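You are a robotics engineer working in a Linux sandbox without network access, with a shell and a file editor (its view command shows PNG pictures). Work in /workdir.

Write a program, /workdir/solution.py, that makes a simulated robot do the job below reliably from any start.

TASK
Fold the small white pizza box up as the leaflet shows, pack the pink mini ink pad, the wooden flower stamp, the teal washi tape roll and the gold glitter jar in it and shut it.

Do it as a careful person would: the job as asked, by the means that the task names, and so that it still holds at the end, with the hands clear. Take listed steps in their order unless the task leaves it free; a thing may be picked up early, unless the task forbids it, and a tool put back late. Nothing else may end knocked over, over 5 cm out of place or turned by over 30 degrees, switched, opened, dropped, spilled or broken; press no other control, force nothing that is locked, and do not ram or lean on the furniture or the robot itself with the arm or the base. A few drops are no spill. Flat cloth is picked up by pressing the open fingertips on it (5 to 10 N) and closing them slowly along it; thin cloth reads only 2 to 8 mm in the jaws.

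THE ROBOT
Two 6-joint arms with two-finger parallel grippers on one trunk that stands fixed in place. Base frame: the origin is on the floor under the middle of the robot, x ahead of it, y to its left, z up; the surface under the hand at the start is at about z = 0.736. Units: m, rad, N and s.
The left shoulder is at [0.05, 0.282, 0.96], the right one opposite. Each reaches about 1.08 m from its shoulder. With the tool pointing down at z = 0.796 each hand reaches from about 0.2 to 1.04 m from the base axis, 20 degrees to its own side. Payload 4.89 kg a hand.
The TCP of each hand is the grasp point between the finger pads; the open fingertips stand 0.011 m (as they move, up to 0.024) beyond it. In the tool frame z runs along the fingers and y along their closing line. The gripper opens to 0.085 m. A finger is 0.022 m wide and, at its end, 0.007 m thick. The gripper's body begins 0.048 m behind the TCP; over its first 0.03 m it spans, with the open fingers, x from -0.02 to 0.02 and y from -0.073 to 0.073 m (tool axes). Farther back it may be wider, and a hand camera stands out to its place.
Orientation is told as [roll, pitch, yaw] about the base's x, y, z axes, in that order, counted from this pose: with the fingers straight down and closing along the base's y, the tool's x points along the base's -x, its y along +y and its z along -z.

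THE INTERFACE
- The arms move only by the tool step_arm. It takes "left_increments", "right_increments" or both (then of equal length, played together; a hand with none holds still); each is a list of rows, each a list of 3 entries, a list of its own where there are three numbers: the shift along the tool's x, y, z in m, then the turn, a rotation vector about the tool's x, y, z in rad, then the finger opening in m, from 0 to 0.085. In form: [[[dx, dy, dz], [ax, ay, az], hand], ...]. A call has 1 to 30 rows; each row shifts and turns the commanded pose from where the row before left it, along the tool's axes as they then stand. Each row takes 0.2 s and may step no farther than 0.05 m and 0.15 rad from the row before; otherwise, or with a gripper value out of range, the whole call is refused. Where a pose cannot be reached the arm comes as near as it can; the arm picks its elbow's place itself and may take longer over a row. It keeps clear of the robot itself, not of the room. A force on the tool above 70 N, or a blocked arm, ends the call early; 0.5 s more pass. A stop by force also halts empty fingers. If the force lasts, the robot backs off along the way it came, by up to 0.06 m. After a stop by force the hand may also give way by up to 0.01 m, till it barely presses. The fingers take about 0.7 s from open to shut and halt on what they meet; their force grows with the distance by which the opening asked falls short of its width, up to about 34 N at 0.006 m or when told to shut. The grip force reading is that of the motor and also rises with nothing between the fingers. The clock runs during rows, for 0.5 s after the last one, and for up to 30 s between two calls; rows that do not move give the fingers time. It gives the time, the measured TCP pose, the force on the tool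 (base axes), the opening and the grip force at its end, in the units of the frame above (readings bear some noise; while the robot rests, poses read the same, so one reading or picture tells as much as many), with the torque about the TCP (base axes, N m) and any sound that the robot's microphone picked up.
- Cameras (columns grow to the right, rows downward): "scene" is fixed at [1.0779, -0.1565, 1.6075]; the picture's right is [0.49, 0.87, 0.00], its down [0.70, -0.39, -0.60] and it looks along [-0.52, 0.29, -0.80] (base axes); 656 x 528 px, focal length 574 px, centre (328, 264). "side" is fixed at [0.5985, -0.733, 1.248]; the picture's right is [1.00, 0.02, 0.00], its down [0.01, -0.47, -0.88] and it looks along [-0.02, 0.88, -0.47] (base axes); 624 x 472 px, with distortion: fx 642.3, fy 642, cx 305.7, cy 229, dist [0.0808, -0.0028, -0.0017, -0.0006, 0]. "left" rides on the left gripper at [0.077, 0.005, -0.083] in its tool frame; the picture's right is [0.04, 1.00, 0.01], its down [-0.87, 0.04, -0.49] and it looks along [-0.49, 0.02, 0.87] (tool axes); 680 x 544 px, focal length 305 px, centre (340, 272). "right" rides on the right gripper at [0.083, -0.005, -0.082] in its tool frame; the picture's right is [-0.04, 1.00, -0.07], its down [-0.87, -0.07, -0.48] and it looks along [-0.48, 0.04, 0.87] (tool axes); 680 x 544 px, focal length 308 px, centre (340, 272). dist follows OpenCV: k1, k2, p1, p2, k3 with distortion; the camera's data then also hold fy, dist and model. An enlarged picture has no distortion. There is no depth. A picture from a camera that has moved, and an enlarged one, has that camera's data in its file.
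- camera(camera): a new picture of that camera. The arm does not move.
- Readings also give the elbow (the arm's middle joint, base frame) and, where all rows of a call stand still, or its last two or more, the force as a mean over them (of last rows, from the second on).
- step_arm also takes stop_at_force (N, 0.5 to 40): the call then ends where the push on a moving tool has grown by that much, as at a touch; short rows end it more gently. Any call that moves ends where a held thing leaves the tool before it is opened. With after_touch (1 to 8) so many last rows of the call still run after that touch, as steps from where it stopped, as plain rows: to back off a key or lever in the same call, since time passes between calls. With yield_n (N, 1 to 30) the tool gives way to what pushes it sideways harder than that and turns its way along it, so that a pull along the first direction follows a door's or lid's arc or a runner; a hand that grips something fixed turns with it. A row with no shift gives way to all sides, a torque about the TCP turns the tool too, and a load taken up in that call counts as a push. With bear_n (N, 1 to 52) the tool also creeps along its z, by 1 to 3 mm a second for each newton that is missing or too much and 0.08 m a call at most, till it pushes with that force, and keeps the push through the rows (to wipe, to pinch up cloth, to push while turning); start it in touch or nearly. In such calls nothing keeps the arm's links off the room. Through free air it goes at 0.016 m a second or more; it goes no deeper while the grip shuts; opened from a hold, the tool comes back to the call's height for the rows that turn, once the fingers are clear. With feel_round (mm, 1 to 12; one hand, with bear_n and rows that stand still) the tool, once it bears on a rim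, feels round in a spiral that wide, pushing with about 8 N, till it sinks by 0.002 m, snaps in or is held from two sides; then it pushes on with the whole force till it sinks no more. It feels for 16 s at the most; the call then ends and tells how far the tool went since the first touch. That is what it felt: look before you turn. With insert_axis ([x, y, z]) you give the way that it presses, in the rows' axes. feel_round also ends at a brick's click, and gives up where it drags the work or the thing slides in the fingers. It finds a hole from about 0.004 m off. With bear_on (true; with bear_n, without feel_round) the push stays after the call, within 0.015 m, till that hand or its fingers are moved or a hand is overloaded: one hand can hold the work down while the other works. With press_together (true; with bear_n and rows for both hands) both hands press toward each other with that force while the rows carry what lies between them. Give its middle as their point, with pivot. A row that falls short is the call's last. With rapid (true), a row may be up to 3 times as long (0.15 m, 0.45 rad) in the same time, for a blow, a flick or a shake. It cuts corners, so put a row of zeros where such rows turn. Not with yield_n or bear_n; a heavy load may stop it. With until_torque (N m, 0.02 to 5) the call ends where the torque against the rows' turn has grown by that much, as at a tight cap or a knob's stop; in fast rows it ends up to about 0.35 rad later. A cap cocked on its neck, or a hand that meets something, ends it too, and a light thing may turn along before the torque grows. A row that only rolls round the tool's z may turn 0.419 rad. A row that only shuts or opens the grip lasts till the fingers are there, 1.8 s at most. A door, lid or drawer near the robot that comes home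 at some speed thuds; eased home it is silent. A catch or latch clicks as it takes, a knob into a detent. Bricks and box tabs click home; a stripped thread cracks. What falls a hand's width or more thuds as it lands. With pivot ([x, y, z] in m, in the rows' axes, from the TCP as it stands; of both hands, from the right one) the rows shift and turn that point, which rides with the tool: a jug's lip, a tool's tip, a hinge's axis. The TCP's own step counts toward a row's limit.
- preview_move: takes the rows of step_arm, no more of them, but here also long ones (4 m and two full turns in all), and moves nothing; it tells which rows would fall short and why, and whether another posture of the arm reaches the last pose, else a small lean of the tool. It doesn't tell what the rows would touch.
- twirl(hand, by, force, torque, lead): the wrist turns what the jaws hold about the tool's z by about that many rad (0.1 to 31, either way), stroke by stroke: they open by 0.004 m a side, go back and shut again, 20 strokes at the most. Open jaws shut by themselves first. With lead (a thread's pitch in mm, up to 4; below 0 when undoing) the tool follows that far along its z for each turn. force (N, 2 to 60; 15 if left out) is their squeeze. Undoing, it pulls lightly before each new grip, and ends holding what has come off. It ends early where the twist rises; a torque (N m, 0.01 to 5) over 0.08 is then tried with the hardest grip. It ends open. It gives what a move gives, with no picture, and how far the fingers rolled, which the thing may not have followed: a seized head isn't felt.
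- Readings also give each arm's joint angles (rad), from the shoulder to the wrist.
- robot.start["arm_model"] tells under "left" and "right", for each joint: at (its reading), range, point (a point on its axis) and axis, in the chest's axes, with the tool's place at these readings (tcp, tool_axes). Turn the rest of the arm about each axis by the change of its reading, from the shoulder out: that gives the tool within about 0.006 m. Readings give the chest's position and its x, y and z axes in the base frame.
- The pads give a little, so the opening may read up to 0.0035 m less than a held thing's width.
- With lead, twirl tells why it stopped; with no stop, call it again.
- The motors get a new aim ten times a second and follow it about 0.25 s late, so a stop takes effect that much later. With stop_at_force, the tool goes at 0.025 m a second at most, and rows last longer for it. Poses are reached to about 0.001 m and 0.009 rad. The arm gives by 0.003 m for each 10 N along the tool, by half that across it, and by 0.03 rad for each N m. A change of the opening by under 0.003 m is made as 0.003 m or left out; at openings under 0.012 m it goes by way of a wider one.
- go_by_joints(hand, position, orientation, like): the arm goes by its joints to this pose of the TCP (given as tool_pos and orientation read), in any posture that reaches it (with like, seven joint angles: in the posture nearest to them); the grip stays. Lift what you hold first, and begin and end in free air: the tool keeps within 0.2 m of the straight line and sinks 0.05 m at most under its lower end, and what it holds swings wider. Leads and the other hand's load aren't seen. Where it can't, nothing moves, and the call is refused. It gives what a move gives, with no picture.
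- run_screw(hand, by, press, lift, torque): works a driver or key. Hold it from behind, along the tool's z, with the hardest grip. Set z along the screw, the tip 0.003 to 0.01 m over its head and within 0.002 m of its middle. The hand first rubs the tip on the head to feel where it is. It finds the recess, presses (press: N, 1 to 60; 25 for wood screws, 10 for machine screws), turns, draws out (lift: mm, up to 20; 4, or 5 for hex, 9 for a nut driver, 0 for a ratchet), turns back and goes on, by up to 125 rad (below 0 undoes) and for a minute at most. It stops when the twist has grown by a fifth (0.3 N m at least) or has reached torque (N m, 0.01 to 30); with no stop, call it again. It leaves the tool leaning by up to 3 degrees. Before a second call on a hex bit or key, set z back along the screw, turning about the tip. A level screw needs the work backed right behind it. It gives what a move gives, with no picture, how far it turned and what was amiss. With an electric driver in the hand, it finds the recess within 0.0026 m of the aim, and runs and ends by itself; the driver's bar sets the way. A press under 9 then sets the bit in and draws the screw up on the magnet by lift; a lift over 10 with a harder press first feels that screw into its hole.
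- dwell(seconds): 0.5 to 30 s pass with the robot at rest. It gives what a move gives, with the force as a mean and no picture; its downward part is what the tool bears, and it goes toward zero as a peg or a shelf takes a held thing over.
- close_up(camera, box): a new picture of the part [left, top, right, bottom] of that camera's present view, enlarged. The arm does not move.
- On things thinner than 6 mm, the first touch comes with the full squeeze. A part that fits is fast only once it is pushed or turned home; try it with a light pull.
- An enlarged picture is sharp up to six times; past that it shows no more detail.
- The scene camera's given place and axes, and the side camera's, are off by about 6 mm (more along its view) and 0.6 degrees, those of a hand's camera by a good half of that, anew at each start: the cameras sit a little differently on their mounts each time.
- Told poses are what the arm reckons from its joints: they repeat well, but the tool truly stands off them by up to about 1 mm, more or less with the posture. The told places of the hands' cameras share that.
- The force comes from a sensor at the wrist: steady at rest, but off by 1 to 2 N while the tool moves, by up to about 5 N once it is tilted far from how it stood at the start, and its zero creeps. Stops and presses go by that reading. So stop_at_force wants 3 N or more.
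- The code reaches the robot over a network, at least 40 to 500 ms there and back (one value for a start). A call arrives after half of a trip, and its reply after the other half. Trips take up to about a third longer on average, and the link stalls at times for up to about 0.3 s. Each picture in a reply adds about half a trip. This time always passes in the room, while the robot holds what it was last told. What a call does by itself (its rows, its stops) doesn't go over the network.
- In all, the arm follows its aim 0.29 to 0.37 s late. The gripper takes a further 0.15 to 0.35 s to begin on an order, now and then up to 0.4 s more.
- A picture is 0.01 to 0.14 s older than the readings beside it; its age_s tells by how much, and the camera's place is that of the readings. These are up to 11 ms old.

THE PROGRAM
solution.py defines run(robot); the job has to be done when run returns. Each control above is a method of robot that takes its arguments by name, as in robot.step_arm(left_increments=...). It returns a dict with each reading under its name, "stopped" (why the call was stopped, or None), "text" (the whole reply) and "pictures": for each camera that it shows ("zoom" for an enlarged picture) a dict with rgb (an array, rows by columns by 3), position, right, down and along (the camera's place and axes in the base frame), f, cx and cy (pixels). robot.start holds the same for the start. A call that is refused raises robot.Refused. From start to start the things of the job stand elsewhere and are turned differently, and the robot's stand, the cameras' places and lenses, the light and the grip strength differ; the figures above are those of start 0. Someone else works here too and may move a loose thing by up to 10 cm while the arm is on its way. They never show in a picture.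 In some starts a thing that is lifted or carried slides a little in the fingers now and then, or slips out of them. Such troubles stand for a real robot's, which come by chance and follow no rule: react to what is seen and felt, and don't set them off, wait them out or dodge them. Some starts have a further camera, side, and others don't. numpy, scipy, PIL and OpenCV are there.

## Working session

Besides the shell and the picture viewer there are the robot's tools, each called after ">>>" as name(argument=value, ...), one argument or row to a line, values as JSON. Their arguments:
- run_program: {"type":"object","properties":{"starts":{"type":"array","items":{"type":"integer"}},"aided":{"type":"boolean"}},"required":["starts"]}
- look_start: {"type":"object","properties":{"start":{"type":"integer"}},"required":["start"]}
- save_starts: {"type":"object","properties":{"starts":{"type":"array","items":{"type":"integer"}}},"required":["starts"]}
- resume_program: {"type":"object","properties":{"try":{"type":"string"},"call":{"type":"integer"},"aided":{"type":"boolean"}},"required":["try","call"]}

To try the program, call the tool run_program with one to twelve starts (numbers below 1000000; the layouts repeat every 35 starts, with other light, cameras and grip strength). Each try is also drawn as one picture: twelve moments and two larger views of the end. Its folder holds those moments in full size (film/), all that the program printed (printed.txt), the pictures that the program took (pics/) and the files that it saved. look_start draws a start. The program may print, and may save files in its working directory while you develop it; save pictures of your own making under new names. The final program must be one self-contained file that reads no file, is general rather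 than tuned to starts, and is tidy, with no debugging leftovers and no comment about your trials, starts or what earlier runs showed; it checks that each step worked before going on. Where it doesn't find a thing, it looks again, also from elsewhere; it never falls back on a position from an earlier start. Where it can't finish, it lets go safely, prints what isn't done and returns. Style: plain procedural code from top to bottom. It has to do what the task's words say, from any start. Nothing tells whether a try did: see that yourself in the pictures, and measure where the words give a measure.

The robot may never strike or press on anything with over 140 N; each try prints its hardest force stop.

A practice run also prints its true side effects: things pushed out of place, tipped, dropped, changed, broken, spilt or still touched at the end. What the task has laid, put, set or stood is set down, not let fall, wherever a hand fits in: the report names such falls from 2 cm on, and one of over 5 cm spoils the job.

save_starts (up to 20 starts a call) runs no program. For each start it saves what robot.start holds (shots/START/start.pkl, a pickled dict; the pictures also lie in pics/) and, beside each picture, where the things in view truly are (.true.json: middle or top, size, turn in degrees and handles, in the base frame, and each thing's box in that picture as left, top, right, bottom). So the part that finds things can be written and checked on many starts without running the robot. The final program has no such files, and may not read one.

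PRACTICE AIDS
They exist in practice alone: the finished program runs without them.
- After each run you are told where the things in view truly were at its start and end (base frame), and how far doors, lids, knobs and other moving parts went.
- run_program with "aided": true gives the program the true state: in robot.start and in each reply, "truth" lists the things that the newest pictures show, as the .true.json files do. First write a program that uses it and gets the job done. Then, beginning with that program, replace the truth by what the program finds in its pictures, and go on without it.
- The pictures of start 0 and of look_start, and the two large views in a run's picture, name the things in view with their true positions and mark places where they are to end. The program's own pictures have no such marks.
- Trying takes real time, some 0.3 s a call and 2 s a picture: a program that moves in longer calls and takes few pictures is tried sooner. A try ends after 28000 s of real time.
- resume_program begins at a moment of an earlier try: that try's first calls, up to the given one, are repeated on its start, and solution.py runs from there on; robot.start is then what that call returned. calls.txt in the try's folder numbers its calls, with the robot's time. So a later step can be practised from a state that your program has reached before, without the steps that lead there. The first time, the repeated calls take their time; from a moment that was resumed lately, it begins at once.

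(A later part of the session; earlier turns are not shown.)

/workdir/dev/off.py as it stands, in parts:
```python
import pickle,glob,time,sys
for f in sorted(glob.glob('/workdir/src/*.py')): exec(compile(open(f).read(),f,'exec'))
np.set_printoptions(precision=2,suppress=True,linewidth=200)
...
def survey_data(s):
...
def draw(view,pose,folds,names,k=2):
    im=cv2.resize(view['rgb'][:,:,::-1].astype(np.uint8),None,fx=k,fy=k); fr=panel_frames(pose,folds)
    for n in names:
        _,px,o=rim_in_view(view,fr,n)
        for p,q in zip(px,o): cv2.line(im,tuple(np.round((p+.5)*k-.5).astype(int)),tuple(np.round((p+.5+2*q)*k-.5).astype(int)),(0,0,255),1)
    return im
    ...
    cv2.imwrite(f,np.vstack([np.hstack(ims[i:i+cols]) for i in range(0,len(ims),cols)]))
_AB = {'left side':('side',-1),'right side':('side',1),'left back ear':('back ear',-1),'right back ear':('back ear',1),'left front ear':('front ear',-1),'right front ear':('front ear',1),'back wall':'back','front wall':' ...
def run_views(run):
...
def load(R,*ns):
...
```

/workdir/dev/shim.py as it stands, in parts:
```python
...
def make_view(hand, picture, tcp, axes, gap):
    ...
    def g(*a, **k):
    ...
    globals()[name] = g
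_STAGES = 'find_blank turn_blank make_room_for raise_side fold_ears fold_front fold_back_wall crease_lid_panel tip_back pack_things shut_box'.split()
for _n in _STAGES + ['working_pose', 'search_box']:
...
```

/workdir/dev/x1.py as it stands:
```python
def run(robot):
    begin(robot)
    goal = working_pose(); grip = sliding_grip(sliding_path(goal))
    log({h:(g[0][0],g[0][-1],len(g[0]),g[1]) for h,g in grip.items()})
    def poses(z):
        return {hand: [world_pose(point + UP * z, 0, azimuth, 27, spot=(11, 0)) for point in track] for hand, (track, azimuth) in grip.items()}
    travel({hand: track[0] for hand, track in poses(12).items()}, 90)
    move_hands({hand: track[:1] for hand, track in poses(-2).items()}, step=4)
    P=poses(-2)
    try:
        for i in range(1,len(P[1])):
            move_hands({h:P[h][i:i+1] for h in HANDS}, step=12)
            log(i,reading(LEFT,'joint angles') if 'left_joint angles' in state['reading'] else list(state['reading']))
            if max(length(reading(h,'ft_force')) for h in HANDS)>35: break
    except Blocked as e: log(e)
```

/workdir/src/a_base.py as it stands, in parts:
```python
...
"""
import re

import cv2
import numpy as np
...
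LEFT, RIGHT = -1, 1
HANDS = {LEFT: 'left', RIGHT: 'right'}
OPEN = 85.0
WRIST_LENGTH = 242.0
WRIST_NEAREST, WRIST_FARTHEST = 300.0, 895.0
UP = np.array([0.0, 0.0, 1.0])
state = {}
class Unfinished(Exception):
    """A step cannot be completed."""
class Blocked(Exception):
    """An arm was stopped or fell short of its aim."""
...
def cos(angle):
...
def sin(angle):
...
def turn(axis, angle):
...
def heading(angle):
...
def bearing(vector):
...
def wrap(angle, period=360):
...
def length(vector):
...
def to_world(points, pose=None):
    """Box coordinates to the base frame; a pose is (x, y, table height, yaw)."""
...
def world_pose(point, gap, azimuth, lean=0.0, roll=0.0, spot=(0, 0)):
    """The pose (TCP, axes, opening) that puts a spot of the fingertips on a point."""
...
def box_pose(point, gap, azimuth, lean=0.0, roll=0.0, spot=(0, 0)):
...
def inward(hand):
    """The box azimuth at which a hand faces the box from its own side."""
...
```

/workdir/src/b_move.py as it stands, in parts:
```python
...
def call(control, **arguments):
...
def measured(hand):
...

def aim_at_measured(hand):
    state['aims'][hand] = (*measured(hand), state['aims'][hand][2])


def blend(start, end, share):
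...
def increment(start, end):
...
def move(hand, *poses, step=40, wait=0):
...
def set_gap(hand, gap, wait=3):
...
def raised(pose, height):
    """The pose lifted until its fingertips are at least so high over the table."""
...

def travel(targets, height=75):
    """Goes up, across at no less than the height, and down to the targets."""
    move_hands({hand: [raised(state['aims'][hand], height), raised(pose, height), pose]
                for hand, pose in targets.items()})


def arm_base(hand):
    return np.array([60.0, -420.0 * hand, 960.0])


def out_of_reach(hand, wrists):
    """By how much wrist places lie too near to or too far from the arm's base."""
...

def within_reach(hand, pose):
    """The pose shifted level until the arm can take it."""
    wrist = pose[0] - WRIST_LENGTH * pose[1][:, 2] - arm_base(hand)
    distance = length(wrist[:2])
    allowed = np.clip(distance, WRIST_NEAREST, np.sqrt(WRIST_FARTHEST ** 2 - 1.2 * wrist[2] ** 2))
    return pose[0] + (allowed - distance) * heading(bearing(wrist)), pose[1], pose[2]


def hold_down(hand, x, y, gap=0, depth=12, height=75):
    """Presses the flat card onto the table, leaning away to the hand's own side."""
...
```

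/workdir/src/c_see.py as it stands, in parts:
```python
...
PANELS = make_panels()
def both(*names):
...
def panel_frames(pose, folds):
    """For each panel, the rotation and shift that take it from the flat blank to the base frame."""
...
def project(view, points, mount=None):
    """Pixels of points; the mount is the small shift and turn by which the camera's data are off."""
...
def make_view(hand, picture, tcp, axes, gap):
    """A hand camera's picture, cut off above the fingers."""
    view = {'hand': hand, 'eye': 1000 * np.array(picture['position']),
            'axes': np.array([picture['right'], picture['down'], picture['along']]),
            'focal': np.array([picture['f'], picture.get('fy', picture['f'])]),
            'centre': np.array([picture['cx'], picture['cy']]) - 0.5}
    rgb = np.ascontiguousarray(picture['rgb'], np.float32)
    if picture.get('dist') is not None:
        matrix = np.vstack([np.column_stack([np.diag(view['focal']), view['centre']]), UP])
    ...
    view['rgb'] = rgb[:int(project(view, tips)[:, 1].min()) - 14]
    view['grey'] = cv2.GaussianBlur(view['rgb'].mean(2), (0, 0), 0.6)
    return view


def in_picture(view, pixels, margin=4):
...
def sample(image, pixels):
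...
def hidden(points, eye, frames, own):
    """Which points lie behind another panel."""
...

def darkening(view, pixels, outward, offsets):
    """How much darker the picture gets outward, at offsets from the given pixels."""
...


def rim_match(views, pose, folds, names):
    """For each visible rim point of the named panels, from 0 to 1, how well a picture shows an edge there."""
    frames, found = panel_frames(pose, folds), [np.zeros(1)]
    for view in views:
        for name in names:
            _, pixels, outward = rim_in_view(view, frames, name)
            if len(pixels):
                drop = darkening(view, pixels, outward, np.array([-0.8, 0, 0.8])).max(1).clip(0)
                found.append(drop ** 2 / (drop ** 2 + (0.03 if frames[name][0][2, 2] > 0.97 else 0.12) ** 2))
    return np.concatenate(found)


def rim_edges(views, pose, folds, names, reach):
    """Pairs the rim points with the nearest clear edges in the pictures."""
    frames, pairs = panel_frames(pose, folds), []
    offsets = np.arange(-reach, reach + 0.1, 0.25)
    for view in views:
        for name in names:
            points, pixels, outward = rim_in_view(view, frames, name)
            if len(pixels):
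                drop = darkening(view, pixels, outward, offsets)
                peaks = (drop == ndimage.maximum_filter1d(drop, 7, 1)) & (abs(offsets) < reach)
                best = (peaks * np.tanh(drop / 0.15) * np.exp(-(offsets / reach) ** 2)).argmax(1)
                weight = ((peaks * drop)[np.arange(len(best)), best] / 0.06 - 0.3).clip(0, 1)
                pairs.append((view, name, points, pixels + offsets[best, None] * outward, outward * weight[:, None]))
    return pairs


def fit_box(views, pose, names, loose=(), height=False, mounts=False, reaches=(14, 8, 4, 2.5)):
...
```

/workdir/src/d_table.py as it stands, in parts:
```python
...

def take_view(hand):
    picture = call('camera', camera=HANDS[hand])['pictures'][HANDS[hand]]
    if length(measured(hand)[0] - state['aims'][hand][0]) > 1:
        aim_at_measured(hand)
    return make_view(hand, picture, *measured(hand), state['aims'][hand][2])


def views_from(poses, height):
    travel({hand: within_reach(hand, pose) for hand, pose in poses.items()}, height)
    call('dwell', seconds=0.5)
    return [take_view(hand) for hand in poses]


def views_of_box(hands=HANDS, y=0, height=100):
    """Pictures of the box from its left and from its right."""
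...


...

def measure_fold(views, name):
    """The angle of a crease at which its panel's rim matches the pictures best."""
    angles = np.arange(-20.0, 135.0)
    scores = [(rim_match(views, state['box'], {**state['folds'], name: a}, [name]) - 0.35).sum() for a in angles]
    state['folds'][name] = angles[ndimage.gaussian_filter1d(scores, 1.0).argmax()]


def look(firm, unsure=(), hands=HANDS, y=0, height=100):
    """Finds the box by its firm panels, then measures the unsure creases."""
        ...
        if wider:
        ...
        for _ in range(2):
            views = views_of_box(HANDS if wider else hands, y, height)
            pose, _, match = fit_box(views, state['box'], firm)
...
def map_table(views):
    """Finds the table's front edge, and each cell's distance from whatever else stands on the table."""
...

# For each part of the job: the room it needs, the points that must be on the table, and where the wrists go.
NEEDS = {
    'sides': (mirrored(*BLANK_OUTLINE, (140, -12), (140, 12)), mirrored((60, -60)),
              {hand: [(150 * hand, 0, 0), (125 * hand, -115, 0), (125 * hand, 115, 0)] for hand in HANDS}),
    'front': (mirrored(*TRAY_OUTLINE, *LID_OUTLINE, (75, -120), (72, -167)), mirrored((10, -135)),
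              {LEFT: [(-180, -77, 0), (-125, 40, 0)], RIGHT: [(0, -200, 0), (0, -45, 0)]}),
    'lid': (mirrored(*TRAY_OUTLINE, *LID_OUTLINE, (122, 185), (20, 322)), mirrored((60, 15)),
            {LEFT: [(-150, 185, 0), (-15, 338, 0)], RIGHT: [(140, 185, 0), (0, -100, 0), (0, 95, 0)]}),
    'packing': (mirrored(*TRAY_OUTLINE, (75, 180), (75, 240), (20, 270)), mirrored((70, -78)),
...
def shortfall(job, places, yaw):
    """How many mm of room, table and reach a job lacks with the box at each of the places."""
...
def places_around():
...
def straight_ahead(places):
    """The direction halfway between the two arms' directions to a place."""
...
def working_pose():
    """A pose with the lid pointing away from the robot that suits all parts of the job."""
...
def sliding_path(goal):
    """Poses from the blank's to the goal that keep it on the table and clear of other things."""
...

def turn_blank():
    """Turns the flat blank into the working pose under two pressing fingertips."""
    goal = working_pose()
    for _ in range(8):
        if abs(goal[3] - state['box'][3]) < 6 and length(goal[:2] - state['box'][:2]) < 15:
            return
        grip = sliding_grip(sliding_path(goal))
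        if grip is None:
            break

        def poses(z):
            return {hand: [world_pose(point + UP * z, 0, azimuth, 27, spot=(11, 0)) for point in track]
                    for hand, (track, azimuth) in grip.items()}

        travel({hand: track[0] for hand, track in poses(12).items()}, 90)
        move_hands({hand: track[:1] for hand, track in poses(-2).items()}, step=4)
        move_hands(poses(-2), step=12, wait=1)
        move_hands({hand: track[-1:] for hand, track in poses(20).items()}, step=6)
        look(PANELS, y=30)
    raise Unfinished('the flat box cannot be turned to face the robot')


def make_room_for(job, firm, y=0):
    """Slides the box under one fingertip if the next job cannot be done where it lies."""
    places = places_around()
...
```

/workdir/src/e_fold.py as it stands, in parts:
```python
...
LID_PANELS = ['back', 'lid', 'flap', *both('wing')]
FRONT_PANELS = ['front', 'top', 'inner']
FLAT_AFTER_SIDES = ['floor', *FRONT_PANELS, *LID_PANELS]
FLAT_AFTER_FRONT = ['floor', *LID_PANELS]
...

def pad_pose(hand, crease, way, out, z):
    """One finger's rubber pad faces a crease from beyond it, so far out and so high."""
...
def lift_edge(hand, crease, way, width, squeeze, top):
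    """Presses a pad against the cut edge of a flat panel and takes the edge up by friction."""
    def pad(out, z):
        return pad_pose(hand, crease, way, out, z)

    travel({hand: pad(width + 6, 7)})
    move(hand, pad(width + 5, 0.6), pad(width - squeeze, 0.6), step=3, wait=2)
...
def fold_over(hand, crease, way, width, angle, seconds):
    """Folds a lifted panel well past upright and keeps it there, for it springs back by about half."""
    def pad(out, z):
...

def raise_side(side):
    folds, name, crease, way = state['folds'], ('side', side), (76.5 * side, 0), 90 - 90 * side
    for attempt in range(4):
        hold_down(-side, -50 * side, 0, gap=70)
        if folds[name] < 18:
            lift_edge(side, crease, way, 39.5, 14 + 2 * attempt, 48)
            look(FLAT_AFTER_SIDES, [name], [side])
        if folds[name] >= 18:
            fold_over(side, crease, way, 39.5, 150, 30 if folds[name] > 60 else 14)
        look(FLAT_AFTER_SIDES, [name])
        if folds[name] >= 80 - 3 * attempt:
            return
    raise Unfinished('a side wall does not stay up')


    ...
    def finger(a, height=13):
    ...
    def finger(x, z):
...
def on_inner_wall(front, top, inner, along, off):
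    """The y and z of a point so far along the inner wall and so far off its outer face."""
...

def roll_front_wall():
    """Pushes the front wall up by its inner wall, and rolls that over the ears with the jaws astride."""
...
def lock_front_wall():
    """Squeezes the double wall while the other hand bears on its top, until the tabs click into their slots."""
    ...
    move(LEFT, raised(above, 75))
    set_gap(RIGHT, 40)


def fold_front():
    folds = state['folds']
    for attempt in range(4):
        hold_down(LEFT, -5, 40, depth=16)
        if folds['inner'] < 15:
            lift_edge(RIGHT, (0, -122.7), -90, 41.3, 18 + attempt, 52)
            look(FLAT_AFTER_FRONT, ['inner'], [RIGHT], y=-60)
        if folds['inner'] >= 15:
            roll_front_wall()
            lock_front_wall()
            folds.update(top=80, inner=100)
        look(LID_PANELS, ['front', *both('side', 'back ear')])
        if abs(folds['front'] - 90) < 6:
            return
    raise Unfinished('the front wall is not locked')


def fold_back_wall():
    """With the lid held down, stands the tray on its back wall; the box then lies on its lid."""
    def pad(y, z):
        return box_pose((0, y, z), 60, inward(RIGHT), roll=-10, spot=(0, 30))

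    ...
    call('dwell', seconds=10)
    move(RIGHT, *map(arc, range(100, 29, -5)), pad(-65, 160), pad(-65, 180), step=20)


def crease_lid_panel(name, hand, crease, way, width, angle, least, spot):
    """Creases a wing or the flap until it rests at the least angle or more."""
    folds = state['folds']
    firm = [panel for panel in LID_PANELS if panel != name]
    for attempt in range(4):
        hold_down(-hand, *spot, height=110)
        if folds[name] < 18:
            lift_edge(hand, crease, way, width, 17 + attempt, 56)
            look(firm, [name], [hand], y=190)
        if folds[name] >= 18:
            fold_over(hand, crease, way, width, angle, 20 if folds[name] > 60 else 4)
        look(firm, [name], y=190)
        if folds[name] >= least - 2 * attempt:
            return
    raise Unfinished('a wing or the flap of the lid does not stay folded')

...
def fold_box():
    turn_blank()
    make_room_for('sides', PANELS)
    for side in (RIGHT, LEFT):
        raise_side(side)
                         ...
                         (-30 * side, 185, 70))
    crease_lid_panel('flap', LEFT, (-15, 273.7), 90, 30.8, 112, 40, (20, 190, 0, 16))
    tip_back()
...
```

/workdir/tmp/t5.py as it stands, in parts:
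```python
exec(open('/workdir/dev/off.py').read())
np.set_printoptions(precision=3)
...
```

```bash
cd /workdir && cat > dev/ed.py <<'EOF'
import re,glob
def sub(a,b,count=1):
    hits=[f for f in sorted(glob.glob('/workdir/src/*.py')) if a in open(f).read()]
    n=sum(open(f).read().count(a) for f in hits)
    assert n==count or (count==0 and n), (n,a)
    for f in hits:
        s=open(f).read(); open(f,'w').write(s.replace(a,b))
def put(name,code=''):
    """replace a top-level function"""
    for f in sorted(glob.glob('/workdir/src/*.py')):
        s=open(f).read(); m=re.search(r'^def '+name+r'\(.*?(?=^\S|\Z)',s,re.S|re.M)
        if m: open(f,'w').write(s[:m.start()]+(code.strip('\n')+'\n\n\n' if code else '')+s[m.end():]); return
    raise KeyError(name)
EOF
cat > tmp/p.py <<'EOF'
exec(open('/workdir/dev/ed.py').read())
put('move_hands','''
def in_rows(paths, step):
    """The hands' paths cut into rows of at most step mm."""
    rows = {hand: [state['aims'][hand]] for hand in paths}
    for poses in zip(*paths.values()):
        legs = [increment(rows[hand][-1], pose) for hand, pose in zip(paths, poses)]
        count = int(max(max(1000 * length(shift) / step, length(swing) / 0.14) for shift, swing, _ in legs)) + 1
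        for hand, pose in zip(paths, poses):
            rows[hand] += [blend(rows[hand][-1], pose, (k + 1) / count) for k in range(count)]
    return {hand: poses[1:] for hand, poses in rows.items()}


def move_hands(paths, step=40, wait=0):
    """Takes each hand through its poses, then stands still for wait rows.

    Two fingers that leave the card count as a lost hold and end a call, so such a stop is gone on from.
    """
    rows = in_rows({hand: [*poses, *poses[-1:] * wait] for hand, poses in paths.items()}, step)
    while any(rows.values()):
        reply = call('step_arm', **{f'{HANDS[hand]}_increments': list(map(increment, [state['aims'][hand]] + poses,
                                                                          poses[:30])) for hand, poses in rows.items()})
        stop = reply['stopped'] or ('out of reach' if 'out of reach' in reply['text'] else '')
        row, count = re.search(r'row (\\d+)', stop), max(map(len, rows.values()))
        done = int(row.group(1)) if row else min(count, 30)
        state['aims'].update({hand: poses[done - 1] for hand, poses in rows.items()})
        rows = {hand: poses[done:] for hand, poses in rows.items()}
        if not stop and any(off_aim(hand) > 30 for hand in rows):
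            stop = 'an arm fell short'
        if stop:
            rest = {hand: [aim] + rows.get(hand, [aim] * (count - done)) for hand, aim in state['aims'].items()}
            for hand in HANDS:
                aim_at_measured(hand)
            if 'held thing' not in stop or state['carrying']:
                raise Blocked(stop)
            rows = in_rows(rest, step)
''')
put('aim_at_measured','''
def off_aim(hand):
    return length(measured(hand)[0] - state['aims'][hand][0])


def aim_at_measured(hand):
    state['aims'][hand] = (*measured(hand), state['aims'][hand][2])
''')
put('travel','''
def travel(targets, height=75):
    """Goes up, across at no less than the height, and down to the targets."""
    move_hands({hand: [raised(state['aims'][hand], height), raised(pose, height)]
                for hand, pose in targets.items()}, wait=3)
    for hand in targets:
        if off_aim(hand) > 1:
            aim_at_measured(hand)
    move_hands({hand: [pose] for hand, pose in targets.items()}, step=20, wait=1)
''')
# --- vision
sub("""    view['grey'] = cv2.GaussianBlur(view['rgb'].mean(2), (0, 0), 0.6)
""","""    view['grey'] = cv2.GaussianBlur(view['rgb'].mean(2), (0, 0), 0.6)
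    view['blue'] = cv2.GaussianBlur(view['rgb'][..., 2], (0, 0), 0.7)
""")
put('rim_in_view','''
def lies_flat(frame):
    return frame[0][2, 2] > cos(7)


def rim_in_view(view, frames, name):
    """The visible rim of a panel: its points on the flat blank, their pixels and the directions across it."""
    panel, (rotation, shift), flat = PANELS[name], frames[name], lies_flat(frames[name])
    points = panel['points'] + 1.5 * UP * flat
    world = points @ rotation.T + shift
    pixels = project(view, world)
    along = project(view, world + np.cross(UP, panel['normals']) @ rotation.T) - pixels
    outward = along[:, ::-1] * (-1, 1) / (length(along)[:, None] + 1e-9)
    rays = (view['eye'] - world) @ rotation
    facing = (rays * panel['normals']).sum(1) > 0.25 * length(rays)
    keep = (facing | flat) & in_picture(view, pixels) & (length(along) > 0.3) & ~hidden(world, view['eye'], frames, name)
    return points[keep], pixels[keep], outward[keep]
''')
put('darkening','''
def rim_strength(view, pixels, outward, offsets, flat):
    """How clearly a rim shows at offsets from the pixels: a flat panel's as a step, a raised one's as a dark line."""
    line = pixels[:, None] + offsets[:, None] * outward[:, None]
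    aside = (outward[:, ::-1] * (-1, 1))[:, None]

    def tone(image, step):
        return sum(sample(view[image], line + step * outward[:, None] + k * aside) for k in range(-2, 3)) / 5

    if flat:
        return (tone('grey', -1) - tone('grey', 1)) / (tone('grey', -1).max(1, keepdims=True) + 20) / 0.03
    beside = np.minimum(tone('blue', -3), tone('blue', 3))
    return (beside - tone('blue', 0)) / (beside + 20) / 0.08
''')
put('rim_match','''
def rim_match(views, pose, folds, names):
    """For each visible rim point of the named panels, from 0 to 1, how well a picture shows it."""
    frames, found = panel_frames(pose, folds), [np.zeros(1)]
    for view in views:
        for name in names:
            _, pixels, outward = rim_in_view(view, frames, name)
            if len(pixels):
                strength = rim_strength(view, pixels, outward, np.array([-0.8, 0, 0.8]), lies_flat(frames[name]))
                found.append(1 - 1 / (1 + strength.max(1).clip(0) ** 2))
    return np.concatenate(found)
''')
put('rim_edges','''
def rim_edges(views, pose, folds, names, reach):
    """Pairs the rim points with the nearest clear edges in the pictures."""
    frames, pairs = panel_frames(pose, folds), []
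    offsets = np.arange(-reach, reach + 0.1, 0.25)
    for view in views:
        for name in names:
            points, pixels, outward = rim_in_view(view, frames, name)
            if len(pixels):
                peaks = rim_strength(view, pixels, outward, offsets, lies_flat(frames[name]))
                peaks *= (peaks == ndimage.maximum_filter1d(peaks, 7, 1)) & (abs(offsets) < reach)
                best = (np.tanh(peaks / 5) * np.exp(-(offsets / reach) ** 2)).argmax(1)
                weight = (peaks[np.arange(len(best)), best] / 2 - 0.3).clip(0, 1)
                pairs.append((view, name, points, pixels + offsets[best, None] * outward, outward * weight[:, None]))
    return pairs
''')
put('take_view','''
def take_view(hand):
    picture = call('camera', camera=HANDS[hand])['pictures'][HANDS[hand]]
    return make_view(hand, picture, *measured(hand), state['aims'][hand][2])
''')
put('views_from','''
def views_from(poses, height):
    travel({hand: within_reach(hand, pose) for hand, pose in poses.items()}, height)
    call('dwell', seconds=0.5)
    return [take_view(hand) for hand in poses]
''')
put('views_of_box','''
def views_of_box(y=0, height=100):
    """Pictures of the box from its left and from its right."""
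    ahead = np.clip(state['box'][3] + 90, -20, 25)
    return views_from({hand: world_pose(to_world((0, y, 185)) - 90 * heading(ahead + 90 * hand), OPEN,
                                        ahead + 90 * hand, 27) for hand in HANDS}, height)
''')
put('measure_fold','''
def measure_fold(views, name):
    """The angle of a crease at which its panel's rim matches the pictures best; a raised rim counts for more."""
    angles = np.arange(-20.0, 135.0)
    scores = [(rim_match(views, state['box'], {**state['folds'], name: a}, [name]) - 0.35).sum() for a in angles]
    state['folds'][name] = angles[ndimage.gaussian_filter1d(scores * np.where(abs(angles) < 8, 0.4, 1), 1).argmax()]
''')
sub("def look(firm, unsure=(), hands=HANDS, y=0, height=100):","def look(firm, unsure=(), y=0, height=100):")
sub("views_of_box(HANDS if wider else hands, y, height)","views_of_box(y, height)")
# --- sliding
sub("""
# For each part of the job""","""# Notches in the blank's right half: a point of each of their two edges, and the way the edge faces.
NOTCHES = [([(90, 124.3, 0), (88, 136, 0)], [90, -45]), ([(90, -128, 0), (73.6, -133, 0)], [-90, -4])]

# For each part of the job""")
put('sliding_grip','''
def in_notch(notch, side, pose, azimuth, play=0.0, z=0.9):
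    """The pose in which the shut, leaning fingers touch both edges of a notch without touching the table."""
    points, normals = np.array(notch[0]) * (side, 1, 1), np.array([heading(way) for way in notch[1]]) * (side, 1, 1)
    section = np.array([(x, y, 0) for x in (-1, 4) for y in (-5.5, 5.5)]) @ turn(UP, azimuth - pose[3]).T
    spot = np.linalg.solve(normals[:, :2], (normals * points).sum(1) - (section @ normals.T).min(0) + play)
    return world_pose(to_world((*spot, z), pose), 0, azimuth, 27, spot=(11, 0))


def sliding_grip(path):
    """How far along the path the blank can be led in one go, and each hand's notch, its side and the azimuth."""
    ahead, options = straight_ahead(path[0]), {LEFT: [], RIGHT: []}
    for hand, notch, side, angle in product(HANDS, NOTCHES, HANDS, (90, 60, 30)):
        poses = [in_notch(notch, side, pose, ahead + hand * angle) for pose in path]
        options[hand].append(((notch, side, ahead + hand * angle), np.array([tcp for tcp, _, _ in poses]),
                              out_of_reach(hand, np.array([wrist_of(pose) for pose in poses])) < 10))
    grips = []
    for left, right in product(options[LEFT], options[RIGHT]):
        if left[0][1] != right[0][1] and NOTCHES[0] in (left[0][0], right[0][0]):
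            apart = (left[1] - right[1]) @ heading(ahead + 90)
            count = np.cumprod(left[2] & right[2] & (apart > 150)).sum()
            grips.append((count, apart[:max(count, 1)].min() + right[0][2] - left[0][2], left[0], right[0]))
    count, _, left, right = max(grips, key=lambda option: option[:2])
    return count, {LEFT: left, RIGHT: right}
''')
put('turn_blank','''
def turn_blank():
    """Leads the flat blank into the working pose with a fingertip in a notch on either side."""
    goal = working_pose()
    for _ in range(8):
        if abs(goal[3] - state['box'][3]) < 6 and length(goal[:2] - state['box'][:2]) < 12:
            return
        path = sliding_path(goal)
        count, grip = sliding_grip(path)
        if count < 2:
            break

        def fingers(poses, *where):
            return {hand: [in_notch(notch, side, pose, azimuth, *where) for pose in poses]
                    for hand, (notch, side, azimuth) in grip.items()}

        travel({hand: poses[0] for hand, poses in fingers(path[:1], 4, 8).items()}, 90)
        move_hands(fingers(path[:1], 4), step=4, wait=1)
        move_hands(fingers(path[:count]), step=12, wait=2)
        move_hands(fingers(path[count - 1:count], 4, 3), step=6)
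        state['box'] = path[count - 1]
        look(PANELS, y=30)
    raise Unfinished('the flat box cannot be turned to face the robot')
''')
put('make_room_for','''
def make_room_for(job, firm):
    """Slides the box by its left wall if the next job cannot be done where it lies."""
    def grip(gap):
        return box_pose((-78, 10, 16), gap, 90)

    places = places_around()
    costs = shortfall(job, places, state['box'][3]) + 0.1 * length(places - state['box'][:2])
    if shortfall(job, state['box'], state['box'][3]) > costs.min() + 8:
        stand_back(RIGHT)
        travel({LEFT: grip(30)}, 110)
        set_gap(LEFT, 0)
        state['box'][:2] = places[costs.argmin()]
        move(LEFT, grip(0), step=12, wait=2)
        set_gap(LEFT, 30)
        look(firm)
''')
put('within_reach','''
def wrist_of(pose):
    return pose[0] - WRIST_LENGTH * pose[1][:, 2]


def within_reach(hand, pose):
    """The pose shifted level until the arm can take it."""
    wrist = wrist_of(pose) - arm_base(hand)
    distance = length(wrist[:2])
    allowed = np.clip(distance, WRIST_NEAREST, np.sqrt(WRIST_FARTHEST ** 2 - 1.2 * wrist[2] ** 2))
    return pose[0] + (allowed - distance) * heading(bearing(wrist)), pose[1], pose[2]


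def stand_back(hand):
    """Takes a hand out of the other's way."""
    travel({hand: within_reach(hand, box_pose((200 * hand, -20, 220), OPEN, inward(hand), 20))}, 110)
''')
sub("import re\n","import re\nfrom itertools import product\n")
sub("RIGHT: [(140, 185, 0), (0, -100, 0)","RIGHT: [(130, 185, 0), (75, 140, 0), (0, -100, 0)")
# --- folding
put('pad_pose','''
def pad_pose(hand, crease, way, out, z, lean=0):
    """One finger's rubber pad faces a crease from beyond it, so far out and so high."""
    jaw = 1 if abs(wrap(way - 10 * hand)) < 90 else -1
    return box_pose(np.r_[crease, z] + out * heading(way), 40, way + 90 * jaw, lean, 10 * jaw, (11, -20 * jaw))
''')
sub("""        return pad_pose(hand, crease, way, out, z)

    def arc(a):""","""        return pad_pose(hand, crease, way, out, z, 8)

    def arc(a):""")
put('raise_side','''
def raise_side(side):
    folds, name, crease, way = state['folds'], ('side', side), (76.5 * side, 0), 90 - 90 * side
    for attempt in range(6):
        hold_down(-side, -50 * side, 0, gap=70)
        if folds[name] < 16:
            lift_edge(side, crease, way, 39.5, 15 + attempt, 52)
        else:
            fold_over(side, crease, way, 39.5, 150, 14)
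        look(FLAT_AFTER_SIDES, [name])
        if folds[name] >= 81 - attempt:
            return
    raise Unfinished('a side wall does not stay up')
''')
put('roll_front_wall','''
def rolling_finger(y, z, gap=0, roll=0):
    return box_pose((0, y, z), gap, inward(RIGHT), roll=roll, spot=(0, -gap / 2))


def raise_front_wall():
    """Gets under the lifted inner wall and pushes the front wall up by it."""
    travel({RIGHT: rolling_finger(-182, 5)})
    move(RIGHT, *[rolling_finger(y, z) for y, z in ((-171, 5), (-164, 16), (-156.7, 22), (-148, 24), (-140, 25))],
         step=4, wait=1)
    rising = [on_inner_wall(front, 14, inner, along, 8) - (5, 7.5)
              for front, inner, along in ((12, 72, 25), (35, 70, 27), (60, 70, 28), (72, 73, 28), (77, 81, 28))]
    move(RIGHT, *[rolling_finger(*point) for point in rising], rolling_finger(*rising[-1], 0, 5), step=5, wait=1)
    for gap in (13, 20, 28):
        move(RIGHT, rolling_finger(*rising[-1], gap, 5), step=2, wait=1)


def catch_front_wall():
    """Stands a front wall that has sprung half open up again with the rear finger."""
    travel({RIGHT: rolling_finger(-50, 48, 75, -20)})
    move(RIGHT, rolling_finger(-30, 54, 75, -20), rolling_finger(-16, 62, 75, -20), step=4)
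    for gap in (65, 55, 46, 38, 32):
        move(RIGHT, rolling_finger(-86.5 + gap * cos(20), 37 + gap * sin(20), gap, -20), step=4, wait=1)


def roll_inner_wall():
    """With the jaws astride the front wall, turns the inner wall down over the ears."""
    for a, roll, back in ((0, -15, 3), (15, -20, 3), (30, -20, 2.5), (42, -15, 1.5), (52, -10, 0), (62, -5, 0),
                          (71, 0, 0)):
        y, z = -80.5 + 24 * cos(a) + 1.5 * sin(a) + a / 18, 46 - 26 * sin(a) + 1.5 * cos(a) - a / 18
        move(RIGHT, rolling_finger(y - back, z, (y + 84) / cos(roll), roll), step=3, wait=2)
''')
put('fold_front','''
def fold_front():
    folds = state['folds']
    for attempt in range(7):
        hold_down(LEFT, -5, 40, depth=16)
        if folds['front'] < 25 and folds['inner'] < 15:
            lift_edge(RIGHT, (0, -122.7), -90, 41.3, 18 + attempt / 2, 52)
            look(FLAT_AFTER_FRONT, ['inner'], y=-140)
            continue
        if folds['front'] < 25:
            raise_front_wall()
        else:
            catch_front_wall()
        roll_inner_wall()
        lock_front_wall()
        folds.update(top=80, inner=100)
        look(LID_PANELS, ['front', *both('side', 'back ear')])
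        if abs(folds['front'] - 90) < 6:
            return
    raise Unfinished('the front wall is not locked')
''')
sub("""pad(-65, 160), pad(-65, 180), step=20)
""","""pad(-65, 160), pad(-65, 180), step=20)
    look(LID_PANELS, y=190, height=180)
""")
put('crease_lid_panel','''
def crease_lid_panel(name, hand, crease, way, width, angle, least, spot):
    """Creases a wing or the flap until it rests at the least angle or more."""
    folds = state['folds']
    for attempt in range(6):
        hold_down(-hand, *spot, height=110)
        if folds[name] < 18:
            lift_edge(hand, crease, way, width, 17 + attempt / 2, 56)
        else:
            fold_over(hand, crease, way, width, angle, 20 if folds[name] > 60 else 4)
        look([panel for panel in LID_PANELS if panel != name], [name], y=crease[1])
        if folds[name] >= least - attempt:
            return
    raise Unfinished('a wing or the flap of the lid does not stay folded')
''')
sub("    make_room_for('sides', PANELS)\n","")
sub("30.8, 112, 40,","30.8, 112, 50,")
EOF
python3 tmp/p.py
cat > tmp/t4.py <<'EOF'
exec(open('/workdir/dev/off.py').read())
for run,cases in (('043_start3',[((48,49),[('side',1),('side',-1)]),((40,),[('side',1)])]),('043_start0',[((99,100),both('side','front ear','back ear')+['inner','front']),((109,),['inner']),((173,174),['front']),((205,),[('wing',1)]),((244,245),['flap']+both('wing'))])):
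    R=run_views(run)
    for ns,names in cases:
        V,p,f=load(R,*ns); state['box']=p
        for n in names: measure_fold(V,n); print(ns,n,state['folds'][n],f[n])
for s in (3,8,13,22,27,31):
    V,p,T=survey_data(s); state['box']=p.copy(); state['box'][3]=wrap(p[3]+90)-90; map_table(V[:6]); goal=working_pose(); out=[]
    for k in range(5):
        path=sliding_path(goal); c,g=sliding_grip(path); state['box']=path[max(c-1,0)]; out.append((c,len(path),[(NOTCHES.index(x[0]),x[1],round(x[2])) for x in g.values()]))
        if c==len(path) or c<2: break
    print(s,goal,out,[round(shortfall(j,places_around(),goal[3]).min()) for j in NEEDS])
EOF
python3 tmp/t4.py
```

```text
(48, 49) ('side', 1) 84.0 85.3
(48, 49) ('side', -1) -2.0 0.2
(40,) ('side', 1) 18.0 21.4
(99, 100) ('side', -1) 84.0 85.8
(99, 100) ('side', 1) 86.0 85.5
(99, 100) ('front ear', -1) 82.0 79.3
(99, 100) ('front ear', 1) 82.0 79.8
(99, 100) ('back ear', -1) 79.0 79.6
(99, 100) ('back ear', 1) 77.0 79.2
(99, 100) inner 0.0 -0.0
(99, 100) front -9.0 0.0
(109,) inner 30.0 26.3
(173, 174) front 91.0 52.9
(205,) ('wing', 1) 28.0 31.2
(244, 245) flap 20.0 33.6
(244, 245) ('wing', -1) 89.0 89.3
(244, 245) ('wing', 1) 90.0 90.4
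3 [414.38 102.34 740.25 -86.  ] [(np.int64(5), 5, [(0, -1, -83), (0, 1, 97)])] [0, 0, 0, 0]
8 [492.79 263.62 742.75 -82.  ] [(np.int64(7), 7, [(0, -1, -69), (0, 1, 111)])] [0, 0, 0, 0]
13 [613.62 117.02 731.25 -74.  ] [(np.int64(15), 16, [(1, -1, -79), (0, 1, 101)]), (np.int64(3), 3, [(0, -1, -82), (1, 1, 98)])] [0, 0, 0, 0]
22 [597.33 183.75 747.25 -82.  ] [(np.int64(16), 30, [(0, 1, -79), (1, -1, 101)]), (np.int64(16), 16, [(0, -1, -80), (1, 1, 100)])] [0, 0, 0, 0]
27 [606.85 139.55 746.75 -78.  ] [(np.int64(18), 18, [(0, -1, -78), (1, 1, 72)])] [0, 0, 0, 0]
31 [667.6  125.06 748.75 -90.  ] [(np.int64(15), 17, [(0, -1, -80), (1, 1, 100)]), (np.int64(4), 4, [(0, -1, -82), (0, 1, 98)])] [0, 0, 18, 0]
```

```bash
cd /workdir && cat > tmp/p.py <<'EOF'
exec(open('/workdir/dev/ed.py').read())
sub("['inner'], y=-140)","['inner'], y=-170)")
sub("""        lock_front_wall()
        folds.update(top=80, inner=100)
        look(LID_PANELS, ['front', *both('side', 'back ear')])
        if abs(folds['front'] - 90) < 6:
            return
""","""        locked = lock_front_wall()
        folds.update(zip(FRONT_PANELS, (89.5, 81, 98) if locked else (52, 33, 73)))
        look(LID_PANELS, both('side', 'back ear'))
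        if locked:
            return
""")
sub("""    set_gap(RIGHT, 40)
""","""    set_gap(RIGHT, 40)
    return state['clicks'] > clicks
""")
EOF
python3 tmp/p.py; python3 mk.py
```

```text
(no output)
```

>>> run_program(
  starts=[3,22,31],
  aided=true,
)

```text
start 3: the program crashed; ended at 260 s after 120 calls; force stops 1, the hardest at 107 N; side effects: kit box is still touched; picture: runs/045_start3/film.png
truly, at the start (base frame, m): small white pizza box middle [0.398, 0.11, 0.742], turned -98.0 degrees; pink mini ink pad middle [0.478, -0.207, 0.76], turned -171.0 degrees; small white pizza box inside top [0.4, 0.11, 0.743], turned -98.0 degrees; wooden flower stamp middle [0.422, -0.152, 0.761], turned -141.0 degrees; teal washi tape roll middle [0.536, -0.162, 0.758], turned 83.0 degrees; gold glitter jar middle [0.5, -0.101, 0.761], turned 170.0 degrees; small white pizza box left lid wing middle [0.609, 0.167, 0.742], turned to 0.0 degrees (shut 90.0, open 0.0); small white pizza box left back ear middle [0.512, 0.19, 0.742], turned to 0.0 degrees (shut 90.0, open 0.0); small white pizza box lid middle [0.593, 0.081, 0.742], turned to 0.0 degrees (shut 90.0, open 0.0); small white pizza box lid flap middle [0.684, 0.068, 0.742], turned to 0.0 degrees (shut 90.0, open 0.0); pizza box leaflet middle [0.876, 0.154, 0.873], turned -84.0 degrees; small white pizza box back wall middle [0.499, 0.095, 0.742], turned to -0.0 degrees (shut 90.0, open 0.0); small goods board middle [0.491, -0.152, 0.744], turned 126.0 degrees; small white pizza box right lid wing middle [0.583, -0.005, 0.742], turned to 0.0 degrees (shut 90.0, open 0.0); small white pizza box left side middle [0.413, 0.206, 0.742], turned to 0.0 degrees (shut 90.0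, open 0.0); flowered tea towel middle [0.671, -0.497, 0.761], its own corners [[0.637, -0.351, 0.741], [0.721, -0.469, 0.742], [0.624, -0.584, 0.741], [0.69, -0.493, 0.804]], 22% lying open
truly, at the end (base frame, m): small white pizza box middle [0.417, 0.101, 0.742], turned -88.0 degrees; pink mini ink pad middle [0.478, -0.207, 0.76], turned -171.0 degrees; small white pizza box inside top [0.418, 0.102, 0.743], turned -88.0 degrees; wooden flower stamp middle [0.422, -0.152, 0.761], turned -141.0 degrees; teal washi tape roll middle [0.536, -0.162, 0.758], turned 83.0 degrees; gold glitter jar middle [0.5, -0.101, 0.761], turned 170.0 degrees; small white pizza box right side middle [0.42, 0.023, 0.761], turned to 84.5 degrees (shut 90.0, open 0.0); small white pizza box left front ear middle [0.332, 0.153, 0.763], turned to 80.0 degrees (shut 90.0, open 0.0); small white pizza box left side middle [0.413, 0.18, 0.761], turned to 84.4 degrees (shut 90.0, open 0.0); small white pizza box back wall middle [0.518, 0.105, 0.742], turned to 0.0 degrees (shut 90.0, open 0.0); small white pizza box front wall middle [0.315, 0.098, 0.742], turned to 0.1 degrees (shut 90.0, open 0.0); small white pizza box right back ear middle [0.52, 0.025, 0.761], turned to -5.8 degrees (shut 90.0, open 0.0); small white pizza box right front ear middle [0.317, 0.017, 0.761], turned to -5.9 degrees (shut 90.0, open 0.0); small white pizza box wall top middle [0.292, 0.097, 0.742], turned to -0.0 degrees (shut 90.0, open 0.0); small white pizza box left back ear middle [0.496, 0.161, 0.763], turned to 80.8 degrees (shut 90.0, open 0.0); small white pizza box inner wall middle [0.27, 0.096, 0.742], turned to -0.0 degrees (shut 90.0, open 0.0)
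truly, parts that move: small white pizza box left lid wing turns from 90 (shut) to 0 (open) degrees: 0 at the start, 0 to 0 on the way, 0 at the end; small white pizza box left back ear turns from 90 (shut) to 0 (open) degrees: 0 at the start, -14.7 to 155.3 on the way, 80.8 at the end; small white pizza box lid turns from 90 (shut) to 0 (open) degrees: 0 at the start, 0 to 0 on the way, 0 at the end; small white pizza box lid flap turns from 90 (shut) to 0 (open) degrees: 0 at the start, 0 to 0 on the way, 0 at the end; small white pizza box back wall turns from 90 (shut) to 0 (open) degrees: -0 at the start, -0 to 0.1 on the way, 0 at the end; small white pizza box right lid wing turns from 90 (shut) to 0 (open) degrees: 0 at the start, 0 to 0 on the way, -0 at the end; small white pizza box left side turns from 90 (shut) to 0 (open) degrees: 0 at the start, 0 to 141.2 on the way, 84.4 at the end; small white pizza box left front ear turns from 90 (shut) to 0 (open) degrees: 0 at the start, -14.7 to 153.3 on the way, 80 at the end
Traceback (most recent call last):
  File "solution.py", line 1006, in run
    fold_box()
    ~~~~~~~~^^
  File "solution.py", line 982, in fold_box
    fold_ears(side)
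    ~~~~~~~~~^^^^^^
  File "solution.py", line 1047, in g
    r = f(*a, **k)
  File "solution.py", line 846, in fold_ears
    sweep_ear(side, end, max(folds[ear], 0) - 32, 156 + 4 * attempt)
    ~~~~~~~~~^^^^^^^^^^^^^^^^^^^^^^^^^^^^^^^^^^^^^^^^^^^^^^^^^^^^^^^
  File "solution.py", line 826, in sweep_ear
    travel({side: finger(start)})
    ~~~~~~^^^^^^^^^^^^^^^^^^^^^^^
  File "solution.py", line 199, in travel
    move_hands({hand: [pose] for hand, pose in targets.items()}, step=20, wait=1)
    ~~~~~~~~~~^^^^^^^^^^^^^^^^^^^^^^^^^^^^^^^^^^^^^^^^^^^^^^^^^^^^^^^^^^^^^^^^^^^
  File "solution.py", line 173, in move_hands
    raise Blocked(stop)
<run_path>.Blocked: stopped in row 5 (left hand): the force on the tool passed its limit at 107 N (the readings are from after the stop); the commanded pose is now the measured one

start 22: the program crashed; ended at 552 s after 250 calls; force stops 0; side effects: none; picture: runs/045_start22/film.png
truly, at the start (base frame, m): small white pizza box middle [0.645, 0.168, 0.749], turned 57.0 degrees; pink mini ink pad middle [0.557, -0.166, 0.766], turned -176.0 degrees; small white pizza box inside top [0.644, 0.169, 0.75], turned 57.0 degrees; wooden flower stamp middle [0.492, -0.156, 0.769], turned -90.0 degrees; teal washi tape roll middle [0.593, -0.082, 0.765], turned 54.0 degrees; gold glitter jar middle [0.508, -0.08, 0.77], turned 126.0 degrees; flowered tea towel middle [0.653, -0.485, 0.769], its own corners [[0.658, -0.335, 0.748], [0.709, -0.47, 0.75], [0.586, -0.557, 0.749], [0.673, -0.486, 0.811]], 22% lying open; small white pizza box back wall middle [0.56, 0.222, 0.749], turned to -0.0 degrees (shut 90.0, open 0.0); small white pizza box left back ear middle [0.509, 0.141, 0.749], turned to 0.0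 degrees (shut 90.0, open 0.0); small white pizza box left side middle [0.593, 0.087, 0.749], turned to 0.0 degrees (shut 90.0, open 0.0); small white pizza box right back ear middle [0.612, 0.303, 0.749], turned to 0.0 degrees (shut 90.0, open 0.0); small white pizza box right side middle [0.697, 0.249, 0.749], turned to 0.0 degrees (shut 90.0, open 0.0); small white pizza box lid middle [0.479, 0.274, 0.749], turned to 0.0 degrees (shut 90.0, open 0.0); small goods board middle [0.536, -0.124, 0.752], turned 159.0 degrees; small white pizza box front wall middle [0.73, 0.113, 0.749], turned to -0.0 degrees (shut 90.0, open 0.0); small white pizza box left lid wing middle [0.43, 0.203, 0.749], turned to 0.0 degrees (shut 90.0, open 0.0)
truly, at the end (base frame, m): small white pizza box middle [0.601, 0.174, 0.749], turned -76.0 degrees; pink mini ink pad middle [0.557, -0.166, 0.766], turned -176.0 degrees; small white pizza box inside top [0.603, 0.175, 0.75], turned -76.0 degrees; wooden flower stamp middle [0.492, -0.156, 0.769], turned -90.0 degrees; teal washi tape roll middle [0.593, -0.082, 0.765], turned 54.0 degrees; gold glitter jar middle [0.508, -0.08, 0.77], turned 126.0 degrees; small white pizza box left front ear middle [0.512, 0.206, 0.769], turned to 89.8 degrees (shut 90.0, open 0.0); small white pizza box left side middle [0.582, 0.249, 0.769], turned to 88.0 degrees (shut 90.0, open 0.0); small white pizza box wall top middle [0.525, 0.155, 0.789], turned to 79.2 degrees (shut 90.0, open 0.0); small white pizza box front wall middle [0.522, 0.154, 0.769], turned to 89.3 degrees (shut 90.0, open 0.0); small white pizza box inner wall middle [0.529, 0.156, 0.77], turned to 99.5 degrees (shut 90.0, open 0.0)
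truly, parts that move: small white pizza box back wall turns from 90 (shut) to 0 (open) degrees: -0 at the start, -0.1 to 77.8 on the way, 31.5 at the end; small white pizza box left back ear turns from 90 (shut) to 0 (open) degrees: 0 at the start, -13.2 to 153 on the way, 80.7 at the end; small white pizza box left side turns from 90 (shut) to 0 (open) degrees: 0 at the start, 0 to 140.5 on the way, 88 at the end; small white pizza box right back ear turns from 90 (shut) to 0 (open) degrees: 0 at the start, -11.1 to 154.9 on the way, 81.1 at the end; small white pizza box right side turns from 90 (shut) to 0 (open) degrees: 0 at the start, 0 to 139.5 on the way, 88.2 at the end; small white pizza box lid turns from 90 (shut) to 0 (open) degrees: 0 at the start, 0 to 16.7 on the way, 2.9 at the end; small white pizza box front wall turns from 90 (shut) to 0 (open) degrees: -0 at the start, -0.1 to 91 on the way, 89.3 at the end; small white pizza box left lid wing turns from 90 (shut) to 0 (open) degrees: 0 at the start, 0 to 0.7 on the way, 0.7 at the end
Traceback (most recent call last):
  File "solution.py", line 1006, in run
    fold_box()
    ~~~~~~~~^^
  File "solution.py", line 986, in fold_box
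    fold_back_wall()
    ~~~~~~~~~~~~~~^^
  File "solution.py", line 1047, in g
    r = f(*a, **k)
  File "solution.py", line 947, in fold_back_wall
    look(LID_PANELS, y=190, height=180)
    ~~~~^^^^^^^^^^^^^^^^^^^^^^^^^^^^^^^
  File "solution.py", line 1037, in look
    b = state['box'].copy(); v = _look0(firm, unsure, *a, **k)
                                 ~~~~~~^^^^^^^^^^^^^^^^^^^^^^^
  File "solution.py", line 530, in look
    views = views_of_box(y, height)
  File "solution.py", line 508, in views_of_box
    return views_from({hand: world_pose(to_world((0, y, 185)) - 90 * heading(ahead + 90 * hand), OPEN,
  File "solution.py", line 500, in views_from
    travel({hand: within_reach(hand, pose) for hand, pose in poses.items()}, height)
    ~~~~~~^^^^^^^^^^^^^^^^^^^^^^^^^^^^^^^^^^^^^^^^^^^^^^^^^^^^^^^^^^^^^^^^^^^^^^^^^^
  File "solution.py", line 194, in travel
    move_hands({hand: [raised(state['aims'][hand], height), raised(pose, height)]
    ~~~~~~~~~~^^^^^^^^^^^^^^^^^^^^^^^^^^^^^^^^^^^^^^^^^^^^^^^^^^^^^^^^^^^^^^^^^^^
  File "solution.py", line 173, in move_hands
    raise Blocked(stop)
<run_path>.Blocked: out of reach

start 31: the program crashed; ended at 736 s after 349 calls; force stops 0; side effects: none; picture: runs/045_start31/film.png
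truly, at the start (base frame, m): small white pizza box middle [0.804, 0.173, 0.75], turned -17.0 degrees; pink mini ink pad middle [0.752, -0.158, 0.768], turned -124.0 degrees; small white pizza box inside top [0.804, 0.175, 0.752], turned -17.0 degrees; wooden flower stamp middle [0.742, -0.065, 0.77], turned 165.0 degrees; teal washi tape roll middle [0.815, -0.12, 0.766], turned 39.0 degrees; gold glitter jar middle [0.803, -0.06, 0.77], turned 9.0 degrees; small white pizza box left back ear middle [0.741, 0.297, 0.75], turned to 0.0 degrees (shut 90.0, open 0.0); small white pizza box left side middle [0.712, 0.2, 0.75], turned to 0.0 degrees (shut 90.0, open 0.0); small white pizza box left lid wing middle [0.778, 0.389, 0.75], turned to 0.0 degrees (shut 90.0, open 0.0); small white pizza box back wall middle [0.833, 0.27, 0.75], turned to -0.0 degrees (shut 90.0, open 0.0); small white pizza box left front ear middle [0.683, 0.102, 0.75], turned to -0.0 degrees (shut 90.0, open 0.0); small white pizza box lid middle [0.86, 0.362, 0.75], turned to 0.0 degrees (shut 90.0, open 0.0); small goods board middle [0.786, -0.101, 0.753], turned 100.0 degrees; small white pizza box front wall middle [0.775, 0.076, 0.75], turned to -0.0 degrees (shut 90.0, open 0.0); small white pizza box wall top middle [0.768, 0.054, 0.75], turned to 0.0 degrees (shut 90.0, open 0.0); small white pizza box lid flap middle [0.886, 0.45, 0.75], turned to 0.0 degrees (shut 90.0, open 0.0)
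truly, at the end (base frame, m): small white pizza box middle [0.608, 0.181, 0.797], turned -86.0 degrees; pink mini ink pad middle [0.752, -0.158, 0.768], turned -124.0 degrees; small white pizza box inside top [0.61, 0.181, 0.797], turned -86.0 degrees; wooden flower stamp middle [0.742, -0.065, 0.77], turned 165.0 degrees; teal washi tape roll middle [0.815, -0.12, 0.766], turned 39.0 degrees; gold glitter jar middle [0.803, -0.06, 0.77], turned 9.0 degrees; small white pizza box right lid wing middle [0.798, 0.122, 0.765], turned to 92.4 degrees (shut 90.0, open 0.0); small white pizza box left lid wing middle [0.788, 0.264, 0.765], turned to 95.0 degrees (shut 90.0, open 0.0); small white pizza box lid flap middle [0.879, 0.199, 0.759], turned to 36.6 degrees (shut 90.0, open 0.0); small white pizza box lid middle [0.79, 0.193, 0.75], turned to -0.1 degrees (shut 90.0, open 0.0); small white pizza box right back ear middle [0.69, 0.131, 0.767], turned to 82.2 degrees (shut 90.0, open 0.0); small white pizza box right side middle [0.625, 0.104, 0.813], turned to 88.3 degrees (shut 90.0, open 0.0); small white pizza box left back ear middle [0.682, 0.241, 0.767], turned to 81.9 degrees (shut 90.0, open 0.0); small white pizza box back wall middle [0.694, 0.186, 0.75], turned to 35.1 degrees (shut 90.0, open 0.0); small goods board middle [0.786, -0.102, 0.753], turned 100.0 degrees; small white pizza box left side middle [0.614, 0.258, 0.813], turned to 88.0 degrees (shut 90.0, open 0.0)
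truly, parts that move: small white pizza box left back ear turns from 90 (shut) to 0 (open) degrees: 0 at the start, -11.6 to 153.8 on the way, 81.9 at the end; small white pizza box left side turns from 90 (shut) to 0 (open) degrees: 0 at the start, 0 to 139.8 on the way, 88 at the end; small white pizza box left lid wing turns from 90 (shut) to 0 (open) degrees: 0 at the start, 0 to 163.4 on the way, 95 at the end; small white pizza box back wall turns from 90 (shut) to 0 (open) degrees: -0 at the start, -0.5 to 82.4 on the way, 35.1 at the end; small white pizza box left front ear turns from 90 (shut) to 0 (open) degrees: -0 at the start, -11.6 to 153.2 on the way, 89.8 at the end; small white pizza box lid turns from 90 (shut) to 0 (open) degrees: 0 at the start, -0.1 to 12.7 on the way, -0.1 at the end; small white pizza box front wall turns from 90 (shut) to 0 (open) degrees: -0 at the start, -0.1 to 91.2 on the way, 89.4 at the end; small white pizza box wall top turns from 90 (shut) to 0 (open) degrees: 0 at the start, 0 to 79.3 on the way, 79.1 at the end
Traceback (most recent call last):
  File "solution.py", line 1006, in run
    fold_box()
    ~~~~~~~~^^
  File "solution.py", line 990, in fold_box
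    crease_lid_panel('flap', LEFT, (-15, 273.7), 90, 30.8, 112, 50, (20, 190, 0, 16))
    ~~~~~~~~~~~~~~~~^^^^^^^^^^^^^^^^^^^^^^^^^^^^^^^^^^^^^^^^^^^^^^^^^^^^^^^^^^^^^^^^^
  File "solution.py", line 1047, in g
    r = f(*a, **k)
  File "solution.py", line 959, in crease_lid_panel
    look([panel for panel in LID_PANELS if panel != name], [name], y=crease[1])
    ~~~~^^^^^^^^^^^^^^^^^^^^^^^^^^^^^^^^^^^^^^^^^^^^^^^^^^^^^^^^^^^^^^^^^^^^^^^
  File "solution.py", line 1037, in look
    b = state['box'].copy(); v = _look0(firm, unsure, *a, **k)
                                 ~~~~~~^^^^^^^^^^^^^^^^^^^^^^^
  File "solution.py", line 541, in look
    raise Unfinished('the box is not to be found')
<run_path>.Unfinished: the box is not to be found
```

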